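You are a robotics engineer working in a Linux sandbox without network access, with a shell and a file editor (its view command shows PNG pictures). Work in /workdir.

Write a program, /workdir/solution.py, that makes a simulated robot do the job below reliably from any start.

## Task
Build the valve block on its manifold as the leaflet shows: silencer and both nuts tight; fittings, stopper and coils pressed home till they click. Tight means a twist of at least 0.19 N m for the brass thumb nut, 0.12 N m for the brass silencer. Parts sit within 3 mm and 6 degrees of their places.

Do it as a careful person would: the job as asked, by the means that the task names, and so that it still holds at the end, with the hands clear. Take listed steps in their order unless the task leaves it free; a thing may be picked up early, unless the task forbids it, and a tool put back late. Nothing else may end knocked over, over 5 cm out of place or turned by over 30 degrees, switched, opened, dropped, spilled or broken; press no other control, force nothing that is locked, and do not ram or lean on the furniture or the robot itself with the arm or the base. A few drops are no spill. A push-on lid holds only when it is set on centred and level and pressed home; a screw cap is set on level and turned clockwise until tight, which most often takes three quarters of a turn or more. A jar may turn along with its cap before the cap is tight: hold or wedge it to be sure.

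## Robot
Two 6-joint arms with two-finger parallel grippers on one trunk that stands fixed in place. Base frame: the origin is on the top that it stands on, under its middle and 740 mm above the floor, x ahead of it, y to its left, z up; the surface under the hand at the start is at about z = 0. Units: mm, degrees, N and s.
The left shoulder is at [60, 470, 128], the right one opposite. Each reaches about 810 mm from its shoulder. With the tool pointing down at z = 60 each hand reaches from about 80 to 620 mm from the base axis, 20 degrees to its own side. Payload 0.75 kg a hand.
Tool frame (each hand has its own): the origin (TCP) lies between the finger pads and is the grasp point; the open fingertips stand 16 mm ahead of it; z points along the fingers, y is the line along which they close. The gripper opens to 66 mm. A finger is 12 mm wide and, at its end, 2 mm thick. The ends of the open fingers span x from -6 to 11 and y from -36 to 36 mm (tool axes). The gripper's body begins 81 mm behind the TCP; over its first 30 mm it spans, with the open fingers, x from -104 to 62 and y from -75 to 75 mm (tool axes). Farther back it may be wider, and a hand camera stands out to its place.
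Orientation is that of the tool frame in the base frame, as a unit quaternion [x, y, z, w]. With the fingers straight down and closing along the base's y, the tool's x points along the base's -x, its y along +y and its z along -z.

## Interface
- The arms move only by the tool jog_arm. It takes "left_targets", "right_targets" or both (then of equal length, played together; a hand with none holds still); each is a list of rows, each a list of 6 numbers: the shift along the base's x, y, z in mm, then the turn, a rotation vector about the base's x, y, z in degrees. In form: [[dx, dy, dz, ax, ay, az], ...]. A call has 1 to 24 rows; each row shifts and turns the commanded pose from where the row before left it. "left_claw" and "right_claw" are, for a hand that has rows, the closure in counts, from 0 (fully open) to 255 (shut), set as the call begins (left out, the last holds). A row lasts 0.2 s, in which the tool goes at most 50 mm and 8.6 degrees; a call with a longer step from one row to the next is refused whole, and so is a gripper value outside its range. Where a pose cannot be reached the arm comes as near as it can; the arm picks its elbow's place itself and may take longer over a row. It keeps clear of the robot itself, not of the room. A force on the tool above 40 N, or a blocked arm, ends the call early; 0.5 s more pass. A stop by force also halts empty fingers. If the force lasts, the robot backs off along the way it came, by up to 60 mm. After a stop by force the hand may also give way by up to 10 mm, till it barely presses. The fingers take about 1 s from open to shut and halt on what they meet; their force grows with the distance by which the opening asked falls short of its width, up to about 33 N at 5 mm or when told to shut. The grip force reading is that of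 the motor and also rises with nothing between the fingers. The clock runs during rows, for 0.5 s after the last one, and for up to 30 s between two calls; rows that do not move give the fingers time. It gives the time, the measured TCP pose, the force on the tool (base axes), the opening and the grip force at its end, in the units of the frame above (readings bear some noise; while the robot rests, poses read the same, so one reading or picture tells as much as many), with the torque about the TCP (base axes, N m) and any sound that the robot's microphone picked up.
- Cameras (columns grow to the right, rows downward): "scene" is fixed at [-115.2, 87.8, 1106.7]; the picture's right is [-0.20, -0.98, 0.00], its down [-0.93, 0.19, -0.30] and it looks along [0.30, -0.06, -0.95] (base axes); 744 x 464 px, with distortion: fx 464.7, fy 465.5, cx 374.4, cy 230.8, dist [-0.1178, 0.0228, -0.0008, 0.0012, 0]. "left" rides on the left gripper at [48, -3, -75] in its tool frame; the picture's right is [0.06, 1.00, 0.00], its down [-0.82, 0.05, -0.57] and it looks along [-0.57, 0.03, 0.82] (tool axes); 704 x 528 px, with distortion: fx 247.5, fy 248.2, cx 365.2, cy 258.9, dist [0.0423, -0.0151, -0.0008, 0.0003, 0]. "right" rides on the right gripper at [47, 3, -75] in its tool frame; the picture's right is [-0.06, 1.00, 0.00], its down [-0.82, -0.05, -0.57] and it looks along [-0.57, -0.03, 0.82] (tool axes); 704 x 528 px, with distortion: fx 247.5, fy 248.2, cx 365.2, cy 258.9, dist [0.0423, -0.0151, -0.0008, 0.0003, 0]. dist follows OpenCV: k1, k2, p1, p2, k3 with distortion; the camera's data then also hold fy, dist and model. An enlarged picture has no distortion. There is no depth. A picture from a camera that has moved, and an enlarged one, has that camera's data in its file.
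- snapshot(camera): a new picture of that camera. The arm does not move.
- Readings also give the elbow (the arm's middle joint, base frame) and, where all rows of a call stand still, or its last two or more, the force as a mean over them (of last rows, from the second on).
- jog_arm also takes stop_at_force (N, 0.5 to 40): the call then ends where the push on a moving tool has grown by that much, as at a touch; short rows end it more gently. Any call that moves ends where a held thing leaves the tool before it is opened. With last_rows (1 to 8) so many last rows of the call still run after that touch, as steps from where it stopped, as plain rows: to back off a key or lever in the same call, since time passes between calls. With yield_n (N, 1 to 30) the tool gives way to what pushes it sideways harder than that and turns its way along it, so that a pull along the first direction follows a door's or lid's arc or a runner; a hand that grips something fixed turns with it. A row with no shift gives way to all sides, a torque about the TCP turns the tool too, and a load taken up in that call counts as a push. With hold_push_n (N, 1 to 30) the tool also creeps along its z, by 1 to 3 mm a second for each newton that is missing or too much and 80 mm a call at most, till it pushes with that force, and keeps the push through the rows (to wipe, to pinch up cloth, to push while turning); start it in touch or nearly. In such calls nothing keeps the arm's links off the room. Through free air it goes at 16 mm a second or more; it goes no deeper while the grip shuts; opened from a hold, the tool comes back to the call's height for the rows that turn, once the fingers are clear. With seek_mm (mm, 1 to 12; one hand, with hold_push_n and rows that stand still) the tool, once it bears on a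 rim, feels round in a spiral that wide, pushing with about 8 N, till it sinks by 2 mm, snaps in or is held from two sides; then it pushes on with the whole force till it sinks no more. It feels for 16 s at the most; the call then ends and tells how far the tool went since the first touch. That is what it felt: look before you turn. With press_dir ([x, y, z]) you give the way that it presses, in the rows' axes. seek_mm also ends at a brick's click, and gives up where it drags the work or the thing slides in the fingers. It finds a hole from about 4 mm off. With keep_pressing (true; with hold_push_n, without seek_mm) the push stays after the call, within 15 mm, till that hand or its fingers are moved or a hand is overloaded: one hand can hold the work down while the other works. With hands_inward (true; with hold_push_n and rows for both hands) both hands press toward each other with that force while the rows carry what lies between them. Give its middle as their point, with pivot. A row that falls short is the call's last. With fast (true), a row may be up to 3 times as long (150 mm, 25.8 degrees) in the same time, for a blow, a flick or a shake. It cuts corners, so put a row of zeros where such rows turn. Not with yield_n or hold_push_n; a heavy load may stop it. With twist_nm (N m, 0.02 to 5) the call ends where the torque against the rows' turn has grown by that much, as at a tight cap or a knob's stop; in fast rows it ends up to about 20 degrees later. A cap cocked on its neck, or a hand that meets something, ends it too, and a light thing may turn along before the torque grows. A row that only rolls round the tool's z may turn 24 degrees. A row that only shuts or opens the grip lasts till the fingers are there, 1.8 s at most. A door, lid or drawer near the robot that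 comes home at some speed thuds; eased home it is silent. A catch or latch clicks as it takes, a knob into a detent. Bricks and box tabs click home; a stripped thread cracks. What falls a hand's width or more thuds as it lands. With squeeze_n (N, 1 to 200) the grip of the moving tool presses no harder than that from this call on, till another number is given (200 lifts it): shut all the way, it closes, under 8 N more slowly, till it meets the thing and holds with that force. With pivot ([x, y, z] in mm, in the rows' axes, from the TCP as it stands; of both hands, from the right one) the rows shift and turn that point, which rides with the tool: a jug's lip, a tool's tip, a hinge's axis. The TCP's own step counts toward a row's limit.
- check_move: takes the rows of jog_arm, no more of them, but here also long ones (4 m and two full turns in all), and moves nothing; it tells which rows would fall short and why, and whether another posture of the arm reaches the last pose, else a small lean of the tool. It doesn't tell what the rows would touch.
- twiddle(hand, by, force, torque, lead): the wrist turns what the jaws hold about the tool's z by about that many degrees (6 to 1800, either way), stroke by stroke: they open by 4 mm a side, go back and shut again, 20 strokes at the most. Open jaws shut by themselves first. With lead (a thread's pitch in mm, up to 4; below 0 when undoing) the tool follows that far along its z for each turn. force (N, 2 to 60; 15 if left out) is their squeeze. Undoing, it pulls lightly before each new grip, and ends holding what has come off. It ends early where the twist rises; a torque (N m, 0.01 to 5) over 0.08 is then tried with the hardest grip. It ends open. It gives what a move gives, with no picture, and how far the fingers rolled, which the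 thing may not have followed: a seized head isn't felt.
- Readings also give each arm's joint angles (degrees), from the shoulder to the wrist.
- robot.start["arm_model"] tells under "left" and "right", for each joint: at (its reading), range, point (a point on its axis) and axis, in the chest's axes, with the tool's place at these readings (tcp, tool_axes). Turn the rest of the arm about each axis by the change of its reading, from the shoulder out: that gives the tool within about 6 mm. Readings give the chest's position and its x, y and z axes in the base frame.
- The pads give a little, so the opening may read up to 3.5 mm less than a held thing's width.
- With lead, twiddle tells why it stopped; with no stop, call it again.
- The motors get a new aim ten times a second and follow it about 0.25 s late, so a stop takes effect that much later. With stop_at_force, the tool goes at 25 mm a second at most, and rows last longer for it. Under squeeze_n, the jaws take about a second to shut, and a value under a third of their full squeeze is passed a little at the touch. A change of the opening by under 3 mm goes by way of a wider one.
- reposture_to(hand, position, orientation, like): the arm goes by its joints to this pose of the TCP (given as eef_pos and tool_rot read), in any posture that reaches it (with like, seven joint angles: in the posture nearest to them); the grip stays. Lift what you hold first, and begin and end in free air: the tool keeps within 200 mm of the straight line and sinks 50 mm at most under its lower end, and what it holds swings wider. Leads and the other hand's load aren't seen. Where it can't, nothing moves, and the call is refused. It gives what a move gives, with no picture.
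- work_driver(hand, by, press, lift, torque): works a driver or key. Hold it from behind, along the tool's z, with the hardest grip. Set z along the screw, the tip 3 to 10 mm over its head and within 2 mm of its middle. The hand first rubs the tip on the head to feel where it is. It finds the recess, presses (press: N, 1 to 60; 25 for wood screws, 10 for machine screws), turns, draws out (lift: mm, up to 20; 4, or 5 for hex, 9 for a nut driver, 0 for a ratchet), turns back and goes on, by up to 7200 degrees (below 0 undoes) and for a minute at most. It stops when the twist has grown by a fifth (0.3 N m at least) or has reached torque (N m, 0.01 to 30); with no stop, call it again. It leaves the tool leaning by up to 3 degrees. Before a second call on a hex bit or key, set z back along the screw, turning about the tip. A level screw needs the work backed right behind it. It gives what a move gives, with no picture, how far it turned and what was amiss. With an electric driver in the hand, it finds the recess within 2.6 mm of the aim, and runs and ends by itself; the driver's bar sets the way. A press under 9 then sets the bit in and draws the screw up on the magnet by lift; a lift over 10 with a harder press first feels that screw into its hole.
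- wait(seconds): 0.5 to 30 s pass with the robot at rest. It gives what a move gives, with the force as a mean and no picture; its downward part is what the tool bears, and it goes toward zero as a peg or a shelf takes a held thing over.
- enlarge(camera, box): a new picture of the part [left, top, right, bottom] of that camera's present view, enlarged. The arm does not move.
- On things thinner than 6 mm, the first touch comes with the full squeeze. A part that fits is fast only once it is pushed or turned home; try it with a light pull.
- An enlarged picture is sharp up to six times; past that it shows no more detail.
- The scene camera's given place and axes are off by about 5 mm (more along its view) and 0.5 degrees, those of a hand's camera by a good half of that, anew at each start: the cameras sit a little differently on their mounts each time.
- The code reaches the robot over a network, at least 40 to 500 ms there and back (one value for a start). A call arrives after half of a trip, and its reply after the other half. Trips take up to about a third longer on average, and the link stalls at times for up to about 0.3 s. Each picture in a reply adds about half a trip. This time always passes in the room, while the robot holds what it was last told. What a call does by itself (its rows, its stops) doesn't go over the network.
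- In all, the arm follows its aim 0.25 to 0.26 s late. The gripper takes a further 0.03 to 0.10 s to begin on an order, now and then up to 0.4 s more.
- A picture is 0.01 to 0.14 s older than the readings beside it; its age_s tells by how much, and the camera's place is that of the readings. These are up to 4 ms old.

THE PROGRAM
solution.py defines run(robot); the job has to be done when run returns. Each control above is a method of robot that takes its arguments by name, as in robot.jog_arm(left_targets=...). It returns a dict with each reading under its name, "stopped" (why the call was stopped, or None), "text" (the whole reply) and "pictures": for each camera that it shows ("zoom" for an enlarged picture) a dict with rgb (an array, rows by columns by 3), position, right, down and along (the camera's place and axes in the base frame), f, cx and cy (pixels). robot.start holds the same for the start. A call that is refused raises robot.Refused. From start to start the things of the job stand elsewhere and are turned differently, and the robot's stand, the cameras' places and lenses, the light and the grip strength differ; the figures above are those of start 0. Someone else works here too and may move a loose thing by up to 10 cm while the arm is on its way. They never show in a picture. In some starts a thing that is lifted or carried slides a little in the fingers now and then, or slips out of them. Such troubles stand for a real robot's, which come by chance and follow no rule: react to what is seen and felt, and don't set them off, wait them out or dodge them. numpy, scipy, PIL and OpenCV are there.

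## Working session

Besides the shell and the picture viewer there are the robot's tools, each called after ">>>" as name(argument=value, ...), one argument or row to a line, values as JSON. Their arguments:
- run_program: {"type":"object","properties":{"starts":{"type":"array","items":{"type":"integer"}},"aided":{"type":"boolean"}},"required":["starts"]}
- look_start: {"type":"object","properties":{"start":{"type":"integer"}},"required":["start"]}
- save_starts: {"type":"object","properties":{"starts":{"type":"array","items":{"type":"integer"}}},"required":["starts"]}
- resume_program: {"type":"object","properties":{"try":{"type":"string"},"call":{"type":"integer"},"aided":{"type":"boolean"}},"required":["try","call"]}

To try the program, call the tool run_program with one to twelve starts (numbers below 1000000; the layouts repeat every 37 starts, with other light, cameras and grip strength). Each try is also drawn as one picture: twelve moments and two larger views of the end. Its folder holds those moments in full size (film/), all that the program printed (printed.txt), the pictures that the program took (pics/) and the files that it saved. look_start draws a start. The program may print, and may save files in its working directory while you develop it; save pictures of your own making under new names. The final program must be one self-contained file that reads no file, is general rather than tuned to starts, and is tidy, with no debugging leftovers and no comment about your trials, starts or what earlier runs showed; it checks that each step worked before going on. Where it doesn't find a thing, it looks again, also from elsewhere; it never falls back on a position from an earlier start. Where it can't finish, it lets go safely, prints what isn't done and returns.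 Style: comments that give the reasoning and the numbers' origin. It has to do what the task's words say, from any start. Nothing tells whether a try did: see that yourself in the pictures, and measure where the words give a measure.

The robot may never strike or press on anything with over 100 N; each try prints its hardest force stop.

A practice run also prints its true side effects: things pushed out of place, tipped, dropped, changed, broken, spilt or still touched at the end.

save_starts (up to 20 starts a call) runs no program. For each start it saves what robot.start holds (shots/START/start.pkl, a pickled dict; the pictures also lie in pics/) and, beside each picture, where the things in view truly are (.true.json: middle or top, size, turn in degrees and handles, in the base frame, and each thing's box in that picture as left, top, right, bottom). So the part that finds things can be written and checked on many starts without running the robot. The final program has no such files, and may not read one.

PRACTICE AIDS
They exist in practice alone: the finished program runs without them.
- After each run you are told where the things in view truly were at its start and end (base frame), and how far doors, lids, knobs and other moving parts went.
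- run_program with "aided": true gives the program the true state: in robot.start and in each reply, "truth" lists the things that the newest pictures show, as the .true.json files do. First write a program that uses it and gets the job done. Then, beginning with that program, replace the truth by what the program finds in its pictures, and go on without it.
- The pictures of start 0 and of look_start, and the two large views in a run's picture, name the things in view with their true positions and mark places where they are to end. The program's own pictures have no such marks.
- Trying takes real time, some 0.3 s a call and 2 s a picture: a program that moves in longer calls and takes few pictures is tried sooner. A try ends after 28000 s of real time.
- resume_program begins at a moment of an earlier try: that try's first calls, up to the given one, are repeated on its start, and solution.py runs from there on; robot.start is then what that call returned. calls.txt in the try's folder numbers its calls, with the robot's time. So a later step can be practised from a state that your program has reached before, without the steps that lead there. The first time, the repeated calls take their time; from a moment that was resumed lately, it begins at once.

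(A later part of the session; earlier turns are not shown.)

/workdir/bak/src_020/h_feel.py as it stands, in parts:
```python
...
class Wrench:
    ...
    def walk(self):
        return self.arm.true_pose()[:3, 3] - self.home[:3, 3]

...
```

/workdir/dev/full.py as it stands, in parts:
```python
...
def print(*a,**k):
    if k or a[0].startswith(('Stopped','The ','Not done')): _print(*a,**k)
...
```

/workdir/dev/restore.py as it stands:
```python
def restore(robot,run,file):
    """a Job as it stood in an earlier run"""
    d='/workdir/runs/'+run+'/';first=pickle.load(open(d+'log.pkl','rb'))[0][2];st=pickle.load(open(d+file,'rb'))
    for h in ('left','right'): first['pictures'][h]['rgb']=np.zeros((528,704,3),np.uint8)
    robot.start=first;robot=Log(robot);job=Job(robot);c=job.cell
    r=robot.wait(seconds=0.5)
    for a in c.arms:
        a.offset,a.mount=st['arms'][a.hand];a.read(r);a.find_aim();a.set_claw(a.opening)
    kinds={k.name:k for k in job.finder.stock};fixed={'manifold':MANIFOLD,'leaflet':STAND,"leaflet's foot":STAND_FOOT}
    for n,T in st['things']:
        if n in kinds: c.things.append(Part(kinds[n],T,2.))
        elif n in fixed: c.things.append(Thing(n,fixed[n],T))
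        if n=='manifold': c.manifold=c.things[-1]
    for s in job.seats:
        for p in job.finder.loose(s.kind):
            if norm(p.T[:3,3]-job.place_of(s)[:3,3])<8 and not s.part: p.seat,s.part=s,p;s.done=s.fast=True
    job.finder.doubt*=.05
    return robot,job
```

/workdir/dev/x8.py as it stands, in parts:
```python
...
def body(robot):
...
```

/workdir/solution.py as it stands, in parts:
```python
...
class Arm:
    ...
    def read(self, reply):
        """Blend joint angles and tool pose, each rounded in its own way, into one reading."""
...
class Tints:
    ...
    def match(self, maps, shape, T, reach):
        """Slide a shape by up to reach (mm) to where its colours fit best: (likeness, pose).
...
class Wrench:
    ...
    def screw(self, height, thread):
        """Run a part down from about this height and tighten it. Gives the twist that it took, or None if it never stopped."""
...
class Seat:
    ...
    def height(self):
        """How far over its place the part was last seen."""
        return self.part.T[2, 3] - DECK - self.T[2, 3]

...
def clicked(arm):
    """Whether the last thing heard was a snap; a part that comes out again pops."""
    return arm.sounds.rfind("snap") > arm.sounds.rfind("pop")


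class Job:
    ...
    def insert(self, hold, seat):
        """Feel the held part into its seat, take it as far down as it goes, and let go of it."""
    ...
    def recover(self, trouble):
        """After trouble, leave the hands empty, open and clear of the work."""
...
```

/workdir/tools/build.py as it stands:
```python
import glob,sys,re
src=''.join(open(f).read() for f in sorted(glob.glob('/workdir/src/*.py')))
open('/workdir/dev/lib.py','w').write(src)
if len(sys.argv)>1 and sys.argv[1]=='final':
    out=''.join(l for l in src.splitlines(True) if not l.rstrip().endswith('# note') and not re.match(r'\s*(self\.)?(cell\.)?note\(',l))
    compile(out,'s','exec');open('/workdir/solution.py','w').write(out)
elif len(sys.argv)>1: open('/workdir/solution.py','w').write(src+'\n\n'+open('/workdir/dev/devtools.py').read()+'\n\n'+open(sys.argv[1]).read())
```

```bash
cd /workdir; sed -n 301,560p src/f_find.py
```

```text
    """Keeps the cell's list of loose parts true to what the hands' cameras show."""

    CELL = 20.0

    def __init__(self, cell, stock):
        self.cell, self.stock = cell, stock  # stock: how many there are of each kind
        grid = np.meshgrid(*[np.arange(a + 25, b - 20, self.CELL) for a, b in TABLE.ends[:2]], [15.0])
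        self.spots = np.stack(grid, -1).reshape(-1, 3)
        self.doubt = np.ones(len(self.spots))  # how much each spot still wants looking at
        self.greys = {}
        self.fallen = {}  # the kinds of which one has fallen, and where it did
        self.puzzles = []  # (score, kinds, place) of the blobs that nothing was found to fit

    def loose(self, kind=None):
        return [t for t in self.cell.things if isinstance(t, Part) and not t.seat and kind in (None, t.kind)]

    def missing(self, kind):
        return self.stock[kind] - sum(isinstance(t, Part) and t.kind is kind for t in self.cell.things)

    def standing(self):
        """The manifold and the parts that are not in a hand."""
        held = [arm.held for arm in self.cell.arms]
        return [t for t in self.cell.things if t is self.cell.manifold or isinstance(t, Part) and t not in held]

    def tints(self, arm, view):
        view.blockers = view.blockers + arm.load(arm.true_pose())
        fixed = [thing for thing in self.cell.things if not isinstance(thing, Part) and thing is not self.cell.manifold]
        robot = bodies_of([thing for thing in fixed if thing.shape in (ARM_BASE, MAST_FOOT)])
        screens = bodies_of([thing for thing in fixed if thing.shape not in (ARM_BASE, MAST_FOOT)])
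        tints = Tints(view, screens, robot + arm.bodies()[:1] + self.cell.other(arm).bodies(), self.standing(), self.greys.get(arm))
        self.greys[arm] = tints.grey
        return tints

    def suspect(self, point, radius, weight):
        self.doubt += weight * (np.linalg.norm((self.spots - point)[:, :2], axis=1) < radius)

    def forget(self, part):
        """A part is not where it was. Whoever moved it, it will not have gone much over 10 cm."""
        self.cell.things.remove(part)
        self.suspect(part.middle(), 130, 2.0)

    def lose(self, part):
        self.fallen[part.kind] = part.middle()
        self.forget(part)

    def observe(self, arm):
        """Take a wide picture, drop the parts that it belies and add those that it newly shows."""
        view = self.cell.look(arm)
        tints = self.tints(arm, view)
        self.doubt[self.shown(view, self.cell.things)] *= 0.1
        for part in [part for part in self.loose() if part is not arm.held]:
            shown, agreement, bare = tints.confirms(part, self.standing())
            if shown > 0.55 and agreement < 0.55 and bare > 0.3 and view.scale_at(part.middle()) > 0.45:
                # In the hand's shade white is no brighter than the lit table, but the edges still show.
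                if part.kind is not BLOCK or fit_loose(view, BLOCK, part.T, self.solids_near(part.middle(), 30, part)).support < 0.45:
                    self.forget(part)
        tried, blobs = [], tints.blobs(self.standing())
        while blobs and len(tried) < 24:
            tried.append(min(blobs, key=lambda blob: norm(blob.middle - view.T[:3, 3])))
            if self.examine(arm, tints, tried[-1]):
                blobs = tints.blobs(self.standing())
            blobs = [blob for blob in blobs if not any(blob.family == t.family and norm(blob.middle - t.middle) < 10 for t in tried)]
        return tints

    def examine(self, arm, tints, blob):
        """Enlarge a blob and add the part that it is; if that fails, it is worth another look."""
        # Parts of one colour may touch and make one blob; but any piece of a black bar would pass for a coil.
        least = 0.6 * blob.size if blob.family[0] in GREYS else 0.3 * min(blob.size, 40)
        most = 2 * blob.size if blob.cut else 4 * blob.size + 5 * (blob.family == ("red",))
        kinds = [kind for kind in self.stock if set(kind.shape.colours) & set(blob.family)
                 and least < kind.shape.radius < most and (self.missing(kind) > 0 or self.loose(kind) and kind not in (STRAP, RACK))]
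        eye, part = tints.view.T[:3, 3], None
        if kinds and norm((eye - blob.middle)[:2]) < 1.4 * eye[2]:
            if tints.view.scale_at(blob.middle) < 1.5:
                radius = max(55, 1.3 * blob.size, 2.3 * max(kind.shape.radius for kind in kinds) - blob.size)
                tints = self.tints(arm, self.cell.look(arm, around(blob.middle, radius)))
            part, hope = self.identify(tints, kinds, blob)
            if not part:
                self.suspect(blob.middle, min(blob.size, 90) + 20, hope ** 4)
                self.puzzles.append((hope, kinds, blob.middle))
        if part:
            self.cell.things.append(part)
        return part

    def supports(self, kind, rest, middle):
        """Heights on which a part near middle may rest: the table, the manifold, the rack or its holes."""
        heights = [0.0]
        for thing in [self.cell.manifold] + self.loose(RACK):
            top, here = thing.shape.solids[0], carry(inv(thing.T), middle)
            if kind is not RACK and (abs(here - top.middle) < top.high - top.middle + 12)[:2].all():
                heights.append(thing.T[2, 3] + top.high[2])
                if kind in (SILENCER, FITTING, STOPPER) and rest is kind.rests[0]:
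                    heights.append(heights[-1] - kind.shape.solids[0].z[1])
        return heights

    def oddness(self, kind, T):
        """How much more proof a pose needs: parts stand upright on the table, unless they are slim or have fallen."""
        likely = kind in self.fallen or kind in (SILENCER, FITTING, STOPPER) and tilt_of(T) < 135
        return (0.0 if tilt_of(T) < 20 else 0.04 if likely else 0.14) + 0.03 * (kind.shape.bottom(T) > 4)

    def solids_near(self, point, above, but=None):
        """The solids near a point that reach over a height, and so may hide what lies there."""
        near = bodies_of([t for t in self.standing() if t is not but and norm(t.middle() - point) < t.shape.radius + 80])
        return [(solid, T) for solid, T in near if carry(T, solid.corners)[:, 2].max() > above]

    def identify(self, tints, kinds, blob):
        """The part of these kinds, however it lies, that explains a blob best, or None; and its score."""
        view, known, middle, size = tints.view, self.standing(), blob.middle, blob.size
        maps, pixel, trials = tints.unexplained(known), view.project(middle), []
        for kind in kinds:
            reach = min(max(size, kind.shape.radius - 0.6 * size) + 6, kind.shape.radius + size)
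            step = 15 if kind.shape.radius < 50 else 4
            for rest in kind.rests:
                upright = abs(rest[2, 2]) > 0.9
                yaws = [0] if kind.round and upright else range(0, 180 if upright and 180 in kind.turns else 360, step)
                for height in self.supports(kind, rest, middle):
                    spot = view.on_level(pixel, height + carry(rest, kind.shape.middle)[2])[0]
                    found = [tints.match(maps, kind.shape, pose((*spot[:2], height), rot(EZ * yaw)) @ rest, reach) for yaw in yaws]
                    found.sort(key=lambda match: -match[0])
                    turned = [match for match in found if angle_between(match[1][:3, 0] + match[1][:3, 2], found[0][1][:3, 0] + found[0][1][:3, 2]) > 70]
                    trials += [(likeness - self.oddness(kind, T), kind, T) for likeness, T in found[:1] + turned[:1]]
        trials.sort(key=lambda trial: -trial[0])
        best = (0.0, None)
        for likeness, kind, T in trials[:6]:
            if likeness < max(0.4, trials[0][0] - 0.25):
                break
            fit = fit_loose(view, kind, T, self.solids_near(middle, kind.shape.bottom(T) + 17))
            likeness, odd = tints.match(maps, kind.shape, fit.T, 0)[0], self.oddness(kind, fit.T)
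            whole = view.lookup(tints.clear, carry(fit.T, kind.shape.skin)).mean()
            if kind in (STRAP, RACK):  # a shadow is paler than a bar, and a dark edge of the furniture has no ends
                beyond = carry(fit.T, kind.shape.middle + np.outer((-1, 1), EY) * (kind.shape.radius + 9))
                whole *= likeness > 0.75 and (view.lookup(tints.clear, beyond) & (view.lookup(maps["black"], beyond) < 0.7)).all()
            score = likeness + fit.support - odd
            self.cell.note("  try", kind.name, likeness, fit.support, whole, blob.cut, fit.T)
            if score > best[0]:
                sure = likeness > 0.5 + 2 * odd and fit.support > 0.45 + odd and whole > 0.9 and not (blob.cut and odd and whole < 0.99)
                best = (score, Part(kind, fit.T, score) if sure else None)
        self.cell.note("blob", blob.family[0], blob.middle.round(), blob.size, best[1] and best[1].name)
        return best[1], best[0]

    def pinpoint(self, arm, part):
        """From close by, measure where a loose part is. If it does not fit its place, find it anew."""
        self.observe(arm)
        if part not in self.cell.things:
            raise Changed("the %s is gone from its place" % part.name)
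        view = self.cell.look(arm, around(part.middle(), part.shape.radius + 22))
        self.cell.things.remove(part)
        fit = fit_loose(view, part.kind, part.T, self.solids_near(part.middle(), part.shape.bottom(part.T) + 17))
        part.T, tints = fit.T, self.tints(arm, view)
        likeness = tints.match(tints.unexplained(self.standing()), part.shape, fit.T, 0)[0]
        self.cell.note("pinpoint", part.name, fit.support, likeness, fit.T, fit.change if fit.count else None)
        if fit.support < 0.5 or (fit.support < 0.75 or likeness < 0.6) and not part.askew():
            found, score = self.identify(tints, [part.kind], Blob(part.shape.colours, around(part.middle(), 10), False))
            if found and score > likeness + fit.support + 0.05:
                part.T = found.T
            elif fit.support + max(likeness, 0.55 * (part.kind is BLOCK)) < 1.0:
                self.suspect(part.middle(), 130, 2.0)
                raise Changed("no %s is to be made out at its place" % part.name)
        self.cell.things.append(part)

    def shown(self, view, things):
        """Which spots a view shows well, with room for a whole part round each."""
        eye = view.T[:3, 3]
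        away = np.linalg.norm((self.spots - eye)[:, :2], axis=1)
        shown = (away < 1.1 * eye[2]) & (carry(inv(view.T), self.spots)[:, 2] > 60)
        tall = bodies_of([thing for thing in things if not isinstance(thing, Part) and thing.shape is not MANIFOLD])
        for offset in ((25, 0, 0), (-25, 0, 0), (0, 25, 0), (0, -25, 0)):
            points = self.spots[shown] + offset
            shown[shown] = view.inside(view.project(points)) & ~view.hidden(points, view.blockers, 1.0)
        shown[shown] = ~view.hidden(self.spots[shown] + EZ * 15, tall, 0.0)
        return shown

    def search(self, kinds, tries=24):
        """Look from one place after another until all the parts of these kinds are known."""
        cell, options = self.cell, []
        if all(self.missing(kind) <= 0 for kind in kinds):
            return True
        for arm in cell.arms:
            for x, y, roll in itertools.product(range(20, 621, 100), range(-60, 561, 120), (-60, 0, 60)):
                goal = cell.viewpoint(arm, vec(x, y * arm.side, 0), 330, roll, -5)
                if goal is not None:
                    options.append([arm, goal, self.shown(cell.lens(arm, goal, OPEN), cell.things), 1.0])
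        for _ in range(tries):
            def worth(option):  # doubt cleared, for the time that it takes (about 25 joint degrees a second)
                arm, goal, shown, fresh = option
                return fresh * self.doubt[shown].sum() / (5 + abs(goal - arm.q).max() / 25 + 5 * cell.in_the_way(arm))

            option = max(options, key=worth)
            option[3] *= 0.05
            option[0].set_claw(OPEN)
            cell.travel(*option[:2])
            self.observe(option[0])
            if all(self.missing(kind) <= 0 for kind in kinds):
                return True
        return False

    def study(self, kind, point, guess=None):
        """Look at a place from four sides, and add the part of this kind that lies there. A guess at its pose stands unless it is beaten."""
        cell, M, centre, seen = self.cell, self.cell.manifold.T, vec(*point[:2], 30), []
        arm = min(cell.arms, key=lambda arm: norm(arm.chain.shoulder - centre))
        arm.set_claw(OPEN)
        for lean, side in ((-10, 0), (10, 30), (35, 0), (10, -30)):
            goal = cell.viewpoint(arm, centre, 250, -heading(centre - arm.chain.shoulder), lean, side)
            if goal is not None:
                cell.travel(arm, goal)
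                view = cell.look(arm, around(centre, Study.REACH + kind.shape.radius / 4))
                # The manifold, where it shows, brings the views into line with each other.
                parts = bodies_of([thing for thing in self.standing() if thing is not cell.manifold])
                fit = Fit(view, MANIFOLD_MARKS, M, (1.5, 1.5, 1.5, 0.3, 0.3, 0.3), parts, inv(M) @ pose(centre))
                if fit.support > 0.5 and fit.count > 60:
                    view.T = M @ inv(fit.T) @ view.T
                seen.append(self.tints(arm, view))
        if len(seen) > 1:
            study = Study(kind, centre, seen, self.standing())
            score, fit = study.best()
            bar = 1.25 if guess is None else study.judge(guess, 0.7)[0] + 0.08  # a perfect fit scores 2
            self.cell.note("study", kind.name, len(seen), score, bar, fit.support, fit.count, fit.T)
            guess = fit.T if score > bar else guess
        if guess is not None:
            cell.things.append(Part(kind, guess, np.inf))

    def hunt(self, kind):
        """Search the table for a missing part, and between times study the likeliest places: where it fell, a puzzling blob, the work."""
        studied, self.puzzles = [], []
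        for tries, puzzles in ((4, 0), (8, 9), (12, 9), (0, 0), (0, 0)):
            if self.search([kind], tries):
                return
            places = [self.fallen[kind]] if kind in self.fallen else []
            places += [place for score, kinds, place in sorted(self.puzzles, key=lambda p: -p[0]) if score > 0.8 and kind in kinds][:puzzles]
            places += [carry(self.cell.manifold.T, (-15, y, 0)) for y in (65, -65)]
            for place in [place for place in places if all(norm((place - other)[:2]) > 60 for other in studied)][:1]:
                self.study(kind, place)
                studied.append(place)

    def find(self, kind):
        """The loose parts of a kind. One that has fallen is sought out first, for it may lie on the work."""
        known = self.loose(kind)
        if known and kind not in self.fallen:
            self.search([kind], 6)
        else:
            self.hunt(kind)
        for part in self.loose(kind) if kind in self.fallen else []:  # one that fits poorly or touches something may lean on that
            touches = cKDTree(np.vstack(self.cell.room(part).clouds)).query(carry(part.T, part.shape.skin))[0].min() < 5
            if part not in known and part.proof < (np.inf if touches else 1.45):
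                self.cell.things.remove(part)
                self.study(kind, part.middle(), part.T)
        if not self.loose(kind):
            raise Missing("no %s was found" % kind.name)
        return self.loose(kind)
```

```bash
cd /workdir; head -12 runs/038_start303/calls.txt | cut -c1-250; cat dev/full.py; cat dev/sum.sh; cat > /tmp/e.py <<'E'
import sys
sys.path.insert(0,'/workdir/tools'); from sub import sub
sub('i_job','''        self.part, self.fast, self.done, self.doubt = None, not (clicks or thread), False, None
''','''        self.part, self.fast, self.done = None, not (clicks or thread), False
        self.heard, self.twist = False, 0.0  # whether its click was heard; the twist that it took, in N m
''')
sub('i_job','''    def holds(self, miss, slack):''','''    def report(self):
        if not self.done:
            return "not done"
        if self.thread:
            verdict = "tight" if self.twist >= self.thread.twist else "perhaps not tight"
            return "%s: the fingers slipped on it at %.2f N m" % (verdict, self.twist)
        if self.clicks:
            return "clicked home" if self.heard else "pressed to its full depth, but no click was heard"
        return "in its place"

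    def holds(self, miss, slack):''')
sub('i_job','''        seat.fast = clicked(arm) if seat.clicks else not seat.thread
''','''        seat.heard = clicked(arm)
        seat.fast = seat.heard if seat.clicks else not seat.thread
''')
sub('i_job','''        seat.fast = seat.fast or clicked(arm) or height < 0.8
''','''        seat.heard = seat.heard or clicked(arm)
        seat.fast = seat.fast or seat.heard or height < 0.8
''')
sub('i_job','''        twist = wrench.screw(seat.height(), seat.thread)
''','''        seat.twist = wrench.screw(seat.height(), seat.thread)
''')
sub('i_job','''        seat.fast = twist is not None
        seat.doubt = "the fingers slipped at %.2f N m" % twist if seat.fast and twist < seat.thread.twist else None
''','''        seat.fast = seat.twist is not None
''')
sub('i_job','''    def recover(self, trouble):''','''    def recover(self, trouble=None):''')
sub('i_job','''            except Trouble as trouble:
                print("%s: %s" % (seat.name, trouble))
''','''            except (Trouble, ValueError) as trouble:  # the latter from a fit or a move that has no solution
                print("Trying the %s again: %s." % (seat.name, trouble))
''')
sub('i_job','''    for step in (job.work, job.stand_back):
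        try:
            step()
        except (Trouble, robot.Refused) as trouble:
            print("Stopped: %s." % trouble)
    for seat in job.seats:
        if seat.doubt:
            print("The %s may not be tight: %s." % (seat.name, seat.doubt))
''','''    for step in (job.work, job.recover, job.stand_back):
        try:
            step()
        except (Trouble, ValueError, robot.Refused) as trouble:
            print("Stopped: %s." % trouble)
    for seat in job.seats:
        print("%s - %s" % (seat.name, seat.report()))
''')
E
python3 /tmp/e.py; python3 tools/build.py final; awk 'length>130' solution.py | wc -l;  awk 'length>120' solution.py | wc -l; awk 'length>140' solution.py; python3 -m pyflakes solution.py 2>&1 | head
```

```text
1 4.7 s jog_arm
2 7.5 s jog_arm
3 7.7 s snapshot
4 12.3 s jog_arm
5 12.5 s enlarge
6 18.2 s jog_arm
7 18.5 s enlarge
8 21.9 s jog_arm
9 22.2 s enlarge
10 26.2 s jog_arm
11 26.5 s enlarge
12 29.4 s jog_arm
import traceback
_run=run;_init=Job.__init__;JOBS=[]
def _keep(self,robot): _init(self,robot);JOBS.append(self)
Job.__init__=_keep
_fill=Job.fill
def _fill2(self,seat):
    dump_cal(self.cell);dump_cal(self.cell,'state_%d.pkl'%(len(self.cell.robot.log)-1));self.cell.robot.save();_fill(self,seat)
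Job.fill=_fill2
_print=print
def print(*a,**k):
    if k or a[0].startswith(('Stopped','The ','Not done')): _print(*a,**k)
def run(robot):
    robot=Log(robot)
    try: _run(robot)
    except Exception: traceback.print_exc(file=NOTES);NOTES.flush();_print('CRASH')
    finally:
        robot.save()
        if JOBS and JOBS[0].cell.manifold: dump_cal(JOBS[0].cell)
#!/bin/bash
# sum.sh run: the moves and troubles
grep -h " == \|TROUBLE\|Traceback\|Error" /workdir/runs/$1/notes.txt | sed 's/ cpu[0-9]*//; s/\.00//g' | cut -c1-${2:-150}
35
89
            [(0, 22, [(x, 0, 5.5) for x in (0, -10, 10, -18, 18)], 1.5), (90, 56, [(0, 0, 5.5)], 1.5)], (0, 180), [(90, 0, 0)], [(45, 0, 0)])
        for target in first + [vec(x, y * arm.side, DECK) for x, y in ((300, 0), (300, 130), (220, -100), (400, -100), (180, 100), (420, 120))]:
                    turned = [match for match in found if angle_between(match[1][:3, 0] + match[1][:3, 2], found[0][1][:3, 0] + found[0][1][:3, 2]) > 70]
        """Look at a place from four sides, and add the part of this kind that lies there. A guess at its pose stands unless it is beaten."""
            places += [place for score, kinds, place in sorted(self.puzzles, key=lambda p: -p[0]) if score > 0.8 and kind in kinds][:puzzles]
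        closing, lines = frame[:, 1], [np.linspace(-size, size, 1 + 2 * round(size / 9)) if size > 5 else [0] for size in abs(frame.T @ half)]
        view = self.cell.look(arm, np.vstack([*beside, around(carry(arm.true_pose() @ arm.hold, part.shape.middle), part.shape.radius + 8)]))
python3.13: No module named pyflakes
```

```bash
cd /workdir; python3 -c "import black" 2>&1 | tail -1; python3 -c "import yapf" 2>&1 | tail -1;  python3 -c "import autopep8" 2>&1 | tail -1; cat > tools/unused.py <<'E'
import ast,collections,re,sys
src=open('/workdir/solution.py').read();t=ast.parse(src)
words=collections.Counter()
for n in ast.walk(t):
    if isinstance(n,ast.Name) and isinstance(n.ctx,ast.Load): words[n.id]+=1
    if isinstance(n,ast.Attribute) and isinstance(n.ctx,ast.Load): words[n.attr]+=1
for n in ast.walk(t):
    if isinstance(n,(ast.FunctionDef,ast.ClassDef)) and not words[n.name] and not n.name.startswith('__'): print('def',n.name,n.lineno)
    if isinstance(n,ast.Name) and isinstance(n.ctx,ast.Store) and not words[n.id] and n.id!='_': print('name',n.id,n.lineno)
    if isinstance(n,ast.Attribute) and isinstance(n.ctx,ast.Store) and not words[n.attr]: print('attr',n.attr,n.lineno)
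    if isinstance(n,(ast.Import,ast.ImportFrom)):
        for a in n.names:
            if not words[a.asname or a.name]: print('import',a.name)
    if isinstance(n,ast.FunctionDef):
        loads={m.id for m in ast.walk(n) if isinstance(m,ast.Name) and isinstance(m.ctx,ast.Load)}
        for m in ast.walk(n):
            if isinstance(m,ast.Name) and isinstance(m.ctx,ast.Store) and m.id not in loads and m.id!='_': print('local',n.name,m.id,m.lineno)
        for a in n.args.args:
            if a.arg not in loads and a.arg!='self': print('arg',n.name,a.arg)
E
python3 tools/unused.py; grep -n "note\|trace" solution.py
```

```text
ModuleNotFoundError: No module named 'black'
ModuleNotFoundError: No module named 'yapf'
ModuleNotFoundError: No module named 'autopep8'
arg edges eye
arg edges spacing
1104:            self.note_sighting(arm, fit)
1122:            self.note_sighting(arm, fit)
1148:    def note_sighting(self, arm, fit):
```

```bash
cd /workdir; cat > tools/wrap.py <<'E'
"""Wrap lines over 120 columns, leaving the syntax tree as it is."""
import ast,io,re,textwrap,tokenize
LIMIT=120
RANK={'for':0,'if':0.5,'else':0.5,'or':1,'and':1.5,',':1,'+':3,'-':3,'&':3,'|':3,'*':4,'/':4,'@':4.5,'%':3,'<':2.5,'>':2.5}
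def tokens(src): return list(tokenize.generate_tokens(io.StringIO(src).readline))
def once(src,skip):
    lines=src.split('\n')
    n=next((k for k,l in enumerate(lines) if len(l)>LIMIT and l not in skip),None)
    if n is None: return None
    line=lines[n];pad=' '*(len(line)-len(line.lstrip()));toks=tokens(src)
    doc=[t for t in toks if t.type==tokenize.STRING and t.string.startswith('"""') and t.start[0]<=n+1<=t.end[0]]
    if doc:
        t=doc[0];pad=' '*t.start[1];paras=[' '.join(p.split()) for p in t.string[3:-3].strip().split('\n\n')]
        if len(pad)+3+len(paras[0])+3*(len(paras)==1)>LIMIT:
            m=re.match(r'(.*?\.) ([A-Za-z].*)',paras[0])
            if m: paras=[m[1]]+([m[2]+' '+paras[1]]+paras[2:] if len(paras)>1 else [m[2]])
        out=textwrap.wrap('"""'+paras[0],LIMIT-4,initial_indent=pad,subsequent_indent=pad)
        if len(pad)+3+len(paras[0])<=LIMIT: out=[pad+'"""'+paras[0]]
        for p in paras[1:]: out+=['']+textwrap.wrap(p,LIMIT-10,initial_indent=pad,subsequent_indent=pad)
        lines[t.start[0]-1:t.end[0]]=out+[pad+'"""'];return '\n'.join(lines)
    if line.lstrip().startswith('#'):
        m=n+1
        while lines[m].startswith(pad+'# '): m+=1
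        lines[n:m]=textwrap.wrap(' '.join(l.strip()[2:] for l in lines[n:m]),LIMIT-10,initial_indent=pad+'# ',subsequent_indent=pad+'# ');return '\n'.join(lines)
    stack,cands,prev=[],[],None
    for t in toks:
        if t.start[0]>n+1: break
        if t.start[0]==n+1:
            if t.type==tokenize.COMMENT:
                text=t.string[2:];text=text[0].upper()+text[1:]+'.'
                lines[n:n+1]=[pad+'# '+text,line[:t.start[1]].rstrip()];return '\n'.join(lines)
            if t.string in RANK and t.type in(tokenize.OP,tokenize.NAME) and line[t.end[1]:t.end[1]+1]==' ' and t.start[1]>len(pad):
                cands.append((t.end[1]+1 if t.string==',' else t.start[1],list(stack),t.string))
        if t.type==tokenize.OP and t.string in '([{': stack.append(t.end[1])
        elif t.type==tokenize.OP and t.string in ')]}': stack.pop()
    best=None
    for at,st,op in cands:
        a,b=line[:at].rstrip(),line[at:]
        if st: b=' '*st[-1]+b
        else:
            m=re.match(r'\s*(?:(?:if|elif|while|return) |[^=]*? [-+*&]?= )',line)
            if not m or m.end()>=at or line.rstrip()[-1] in ',(': continue
            cond=line.rstrip().endswith(':')
            a=a[:m.end()]+'('+a[m.end():];b=(' '*(len(pad)+8)+b[:-1]+'):') if cond else ' '*(m.end()+1)+b+')'
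        if len(a)>LIMIT: continue
        cost=2.2*len(st)+RANK[op]+(2.5 if not st else 0)+abs(len(a)-len(b))/25+(8 if len(b)>LIMIT else 0)
        if len(b)<len(line) and (best is None or cost<best[0]): best=(cost,a,b)
    if not best: skip.add(line);print('LEFT',line);return src
    lines[n:n+1]=best[1:];return '\n'.join(lines)
def shape(src):
    t=ast.parse(src)
    for n in ast.walk(t):
        if isinstance(n,(ast.FunctionDef,ast.ClassDef,ast.Module)) and ast.get_docstring(n): n.body[0].value.value=''
    return ast.dump(t)
def wrap(src):
    first,skip=shape(src),set()
    while (new:=once(src,skip)) is not None: src=new
    assert shape(src)==first
    return src
E
cp solution.py /tmp/before.py; python3 - <<'E'
import sys;sys.path.insert(0,'/workdir/tools');import wrap
open('/tmp/after.py','w').write(wrap.wrap(open('/tmp/before.py').read()))
E
diff /tmp/before.py /tmp/after.py | grep '^>' | cut -c3- | head -230
```

```text
        shoulder = -np.arcsin(wrist[..., 2] / span) - np.arccos((upper ** 2 + span ** 2 - fore ** 2)
                                                                / (2 * upper * span))
        share = np.linalg.solve(doubt[slid].T @ doubt[slid] + 0.35 ** 2 * np.eye(6),
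                                doubt[slid].T @ np.clip(errors[slid], -1.5, 1.5))
        """The shares of the ways from points to ends at which they enter the solid and leave it; reversed for a miss.
        """
                ends[:, along], ends[:, first], ends[:, second] = self.ends[along], self.ends[first,
                                                                                              i], self.ends[second, j]
                      + [Round(r, z, x=x, y=y) for x, y in POSTS
                         for r, z in ((7, (0, 36)), (2.9, (36, 59.5)))], spacing=3.0)
    solids = [Box((-27.9, 27.9), (-10.9, 10.9), (0, 10), colour if blank else None),
              Box((-27.8, 27.8), (-10.8, 10.8), (10, 27.8), colour)]
    return Kind(name, Shape(solids + stem, [(x, 0, 0, 3.25) for x in (-20, 20)]),
                grips, (0,) if stem else (0, 180), tumbles)
                                    Round(10, (22, 42), "bronze", 8), Round(8, (42, 44), "bronze", 6)],
                       (), 23.6, 17, 11, (100, 180))
STOPPER = turned_part("stopper", [Round(3.9, (0, 10), "red"), Round(7.5, (10, 26), "red"),
                                  Round(7.5, (26, 28), "red", 5.7)],
NUT = turned_part("thumb nut", [Round(7, (0, 6), "brass"), Round(13, (6, 18), "brass")],
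                  [(0, 0, 18, 3.3)], 26, 13, 7, (90, 180, 44))
SEAL = Kind("seal", Shape([Box((-27.9, 27.9), (-10.9, 10.9), (0, 8), "orange")],
                          [(x, 0, 8, 3.1) for x in (-20, -9, 0, 9, 20)]),
            [(0, 22, [(x, 0, 5.5) for x in (0, -10, 10, -18, 18)], 1.5), (90, 56, [(0, 0, 5.5)], 1.5)],
            (0, 180), [(90, 0, 0)], [(45, 0, 0)])
RACK = Kind("rack", Shape([Box((-18, 18), (-94, 94), (0, 16), "dark")],
                          [(0, y, 16, 4.2) for y in range(-76, 77, 38)]), [], (0, 180))
        self.view, self.views, self.shape, self.blockers, self.grow = (view, [view, *further],
                                                                       shape, list(blockers), grow)
        """(view, pixels, normals) of the visible edges, and how all those pixels move along their normals with the
        pose.
        """
            slopes.append([((view.project(carry(self.placed(change + 0.01 * e), points)) - pixels) * normals).sum(1)
                           / 0.01
    """A loose part, until it has a seat.

    proof is how well it fitted in one view, up to 2; endless once it was seen from all sides.
    """
        return Room([thing for thing in self.things if thing is not part], -1.0
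                    if T is None else part.shape.bottom(T) + 2)
        radius = min(max(norm(wrist[:2]) - pull, min(norm(wrist[:2]), 260)),
                     np.sqrt(max(longest ** 2 - height ** 2, 1)))
        for more, far in sorted(itertools.product((0, -10, 10, 20, 30, 40, 50), (0, 40, 80, 140)),
                                key=lambda c: abs(c[0]) * 3 + c[1]):
        for target in first + [vec(x, y * arm.side, DECK)
                               for x, y in ((300, 0), (300, 130), (220, -100), (400, -100), (180, 100), (420, 120))]:
        wall = Thing("the room behind the manifold",
                     Shape([Box((140, 300), (-300, 300), (-DECK, 300))], spacing=15.0), None)
                self.manifold = Thing("manifold", MANIFOLD,
                                      pose((*fit.T[:2, 3], DECK), rot(EZ * heading(fit.T[:3, 0]))))
                goal = self.viewpoint(arm, carry(wall.T, (-15, 35 * arm.side, 0)),
                                      distance, roll * arm.side, lean, side * arm.side)
                self.things += [Thing("leaflet", STAND, fit.T),
                                Thing("leaflet's foot", STAND_FOOT, fit.T @ inv(LEAFLET_LEAN))]
        guess = np.r_[np.ravel([np.r_[a.offset, change_between(a.given_mount, a.mount)] for a in self.arms]),
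                      np.zeros(4)]
        near = [other for other in others
                if norm(other.middle() - thing.middle()) < other.shape.radius + 70 and other is not thing]
        canvas[~self.clear | self.robot
               | self.view.cover(bodies_of([t for t in near if t.middle()[2] > thing.T[2, 3] - 3]))] = 0
            free = ~self.view.cover(bodies_of([thing for thing in things if set(thing.shape.colours) & set(family)]),
                                    2.5)
                    found.append(Blob(family, self.view.on_level(outline[::3, 0], 15.0),
                                      rim[outline[:, 0, 1], outline[:, 0, 0]].any()))
        half = np.minimum(np.ceil(np.max([abs(outline).max(0) for _, outline in layers], 0) + 4 / cell + 2),
                          300).astype(int)
    # Turned over, these have the same outline. The coil's red dot tells; of the block, the holes in its base
    # or else its seam.
            hidden = tints.view.cover([body for body in self.bodies
                                       if body[0] is not MANIFOLD.solids[0]]) | ~tints.clear
        # Of the known things, by the millimetre.
        self.corner, self.heights = centre[:2] - 250, np.zeros((500, 500), np.float32)
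        for corners in sorted((carry(T, solid.corners) for solid, T in self.bodies),
                              key=lambda corners: corners[:, 2].max()):
            fill(self.heights, cv2.convexHull((corners[:, :2] - self.corner).astype(np.float32))[:, 0],
                 corners[:, 2].max())
        # Spots that all views allow. The lines of sight to those whose colour nothing known explains should
        # meet the part.
        """A part should have its colour all over and explain what is new; and it must neither sink into anything
        nor float.
        """
        coloured, whole = (middles[:, None] + points @ turns.transpose(0, 2, 1)
                           for points in (self.coloured, self.whole))
        return (0.7 * self.colour_at(coloured) - 2 * (gaps < -3)).mean(1) + 0.3 * explained - 0.3 * ramp(gaps.min(1),
                                                                                                         3, 15)
        """Poses that fit the colours, the best first.

        In each round the better half go on, with twice the children each.
        """
            spins = Rotation.from_rotvec((steps[..., 3:]
                                          / self.levers).reshape(-1, 3)).as_matrix().reshape(len(middles), -1, 3, 3)
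        near = [(solid, at) for solid, at in self.bodies
                if solid.distance(carry(inv(at) @ T, shape.middle)) < shape.radius + 50]
        return fit.support * min(fit.count / 100, 1) + self.scores(carry(fit.T, self.middle)[None],
                                                                   fit.T[None, :3, :3])[0], fit
        tints = Tints(view, screens, robot + arm.bodies()[:1] + self.cell.other(arm).bodies(),
                      self.standing(), self.greys.get(arm))
                if part.kind is not BLOCK or fit_loose(view, BLOCK, part.T,
                                                       self.solids_near(part.middle(), 30, part)).support < 0.45:
            blobs = [blob for blob in blobs
                     if not any(blob.family == t.family and norm(blob.middle - t.middle) < 10 for t in tried)]
                 and least < kind.shape.radius < most
                 and (self.missing(kind) > 0 or self.loose(kind) and kind not in (STRAP, RACK))]
        near = bodies_of([t for t in self.standing() if t is not but
                          and norm(t.middle() - point) < t.shape.radius + 80])
                    found = [tints.match(maps, kind.shape, pose((*spot[:2], height), rot(EZ * yaw)) @ rest, reach)
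                             for yaw in yaws]
                    turned = [match for match in found if angle_between(match[1][:3, 0] + match[1][:3, 2],
                                                                        found[0][1][:3, 0] + found[0][1][:3, 2]) > 70]
                whole *= likeness > 0.75 and (view.lookup(tints.clear, beyond)
                                              & (view.lookup(maps["black"], beyond) < 0.7)).all()
                sure = likeness > 0.5 + 2 * odd and fit.support > 0.45 + odd and whole > 0.9 and not (blob.cut and odd
                                                                                                      and whole < 0.99)
        """Look at a place from four sides, and add the part of this kind that lies there.

        A guess at its pose stands unless it is beaten.
        """
        """Search the table for a missing part, and between times study the likeliest places: where it fell, a
        puzzling blob, the work.
        """
            places += [place for score, kinds, place in sorted(self.puzzles, key=lambda p: -p[0])
                       if score > 0.8 and kind in kinds][:puzzles]
        # One that fits poorly or touches something may lean on that.
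        for part in self.loose(kind) if kind in self.fallen else []:
        closing, lines = frame[:, 1], [np.linspace(-size, size, 1 + 2 * round(size / 9))
                                       if size > 5 else [0] for size in abs(frame.T @ half)]
        enter, leave = np.stack([solid.crossing(spots - 150 * closing, spots + 150 * closing)
                                 for solid in shape.solids], -1) * 300 - 150
        for spot, low, high in zip(spots, np.where(enter < leave, enter, 999).min(1),
                                   np.where(enter < leave, leave, -999).max(1)):
                if depth < 22 and all(solid.distance(carry(inv(T), shape.skin)).min() > 0
                                      for solid, T in fingers_at(G, high - low + 0.8)):
    return [Grasp(pose(EZ * height - R[:, 2] * TIP, R), 0.0)
            for R in [rot(EY * lean) @ DOWN for lean in range(-30, 31, 5)]]
    """One way for an arm to have a grasp on a part at the pose T.

    At the given opening, the hand clears all else by gap.
    """
        self.cell, self.room, self.rise, self.slacks, self.least, self.known = (planner.cell, room,
                                                                                rise, slacks, least, {})
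        # A grasp that is had is possible.
        fit = (lean < 58) & ((tips > kind.shape.bottom(T) + 0.4) | (len(self.grasps) == 1))
                # 25 degrees or 45 mm.
                cost += 10 * (np.linalg.norm((tools - failed) * (2, 2, 2, 0.03), axis=(1, 2)) < 1.4)
        """The cost of a lack of room, the opening that makes the best of it, and the gap then.

        slacks are the choices for each finger.
        """
            low, high = (arm.joints_for(shifted(tool, (toward - 0.6 * EZ) * spare + EZ * rise))
                         for rise in (0, self.rise))
                best = self.by_table(part, self.at_rest(part, grasps=spare_grasps(part.kind),
                                                        slacks=(3, 1.8), least=0.0), end, 0, best)
            for other in sorted(others, key=lambda thing: distance(thing.middle())
                                - thing.shape.radius - 200 * frees([thing])):
                for _, T in sorted(self.spots(other, room, other.kind.rests[:2]),
                                   key=lambda spot: spot[0] + tilt_of(spot[1])):
            gaps = [room.clearance(shifted(hold.tool, way * share), 0, load, 20.0, -20.0)
                    for share in np.linspace(0, 1, 6)]
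            aim, goal, shake = self.rest_aim(step), self.arm.q + step, np.where(step < 0, -1, 1) * vec(0, 0, 0, 0.25,
                                                                                                       0.2, 0.3)
        self.send([aim + size * self.sidestep(3 * vec(np.cos(a), np.sin(a)), rock * np.sin(0.75 * a))
                   for a, size in turns] + [aim])
        # The cameras' errors, mostly and at worst.
        belief = np.exp(-spread / 0.9 ** 2) + 0.1 * np.exp(-spread / 1.8 ** 2)
                leash, drift = np.clip(leash + 0.5 * short @ unit(stroke), 0.5,
                                       4.5), np.clip(drift + 0.25 * short, -1.5, 1.5)
        """Roll a new grip on by one facet, 30 degrees.
        Gives the twist at which it slipped; None if the part turned along. A part that turns along takes up
        to 0.1 N m, and the opening stands still. On one that is fast, the facets work the fingers and the
        twist peaks. A reading has 0.03 N m of noise.
        """Run a part down from about this height and tighten it.

        Gives the twist that it took, or None if it never stopped.
        """
            *[Seat(side + " nut", NUT, (x, y, 46), 14, thread=Thread(1.0, 0.19, 8.5))
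              for side, (x, y) in zip(("left", "right"), POSTS)],
        return bodies_of([thing for thing in self.finder.standing()
                          if thing not in but and norm(thing.middle() - point) < 200])
        view = self.cell.look(arm, np.vstack([*beside, around(carry(arm.true_pose() @ arm.hold, part.shape.middle),
                                                              part.shape.radius + 8)]))
            closer = Fit(self.cell.look(arm, around(end, 13)), part.shape,
                         fit.T, (1.5, 0.3, 0.4, 0.2, 0.5, 0.3), pivot=pads)
            fit = Fit(view, shape, seen @ inv(place), spread,
                      self.bodies_near(S[:3, 3], [base, seat.part]) + beside, place)
        seen = self.sight(view, seat, [(solid, shifted(S, EZ * height))
                                       for solid in part.shape.solids for height in (0, seat.entry)])
        fit = fit_near_or_far(view, part.shape, [shifted(seen, EZ * height)
                                                 for height in np.arange(0, seat.entry + 1, 4)],
                              (0.8, 0.8, 2, 1.5, 1.5, yaw), (4, 4, 6, 7, 7, 5 * yaw),
                              blockers=others, pivot=np.eye(4), grow=-0.5)
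        """How far over its seat a part is, looking from elsewhere if need be.

        One that is not in counts as loose again.
        """
            low, high = (arm.joints_for(shifted(S @ grasp.G, EZ * rise)) * vec(1, 1, 1, 1, 1, 0)
                         for rise in (0, seat.kind.shape.height))
        on_top = [part for part in parts if part.middle()[2] > DECK + 3
                  and norm(part.middle() - self.cell.manifold.middle()) < 140]
```

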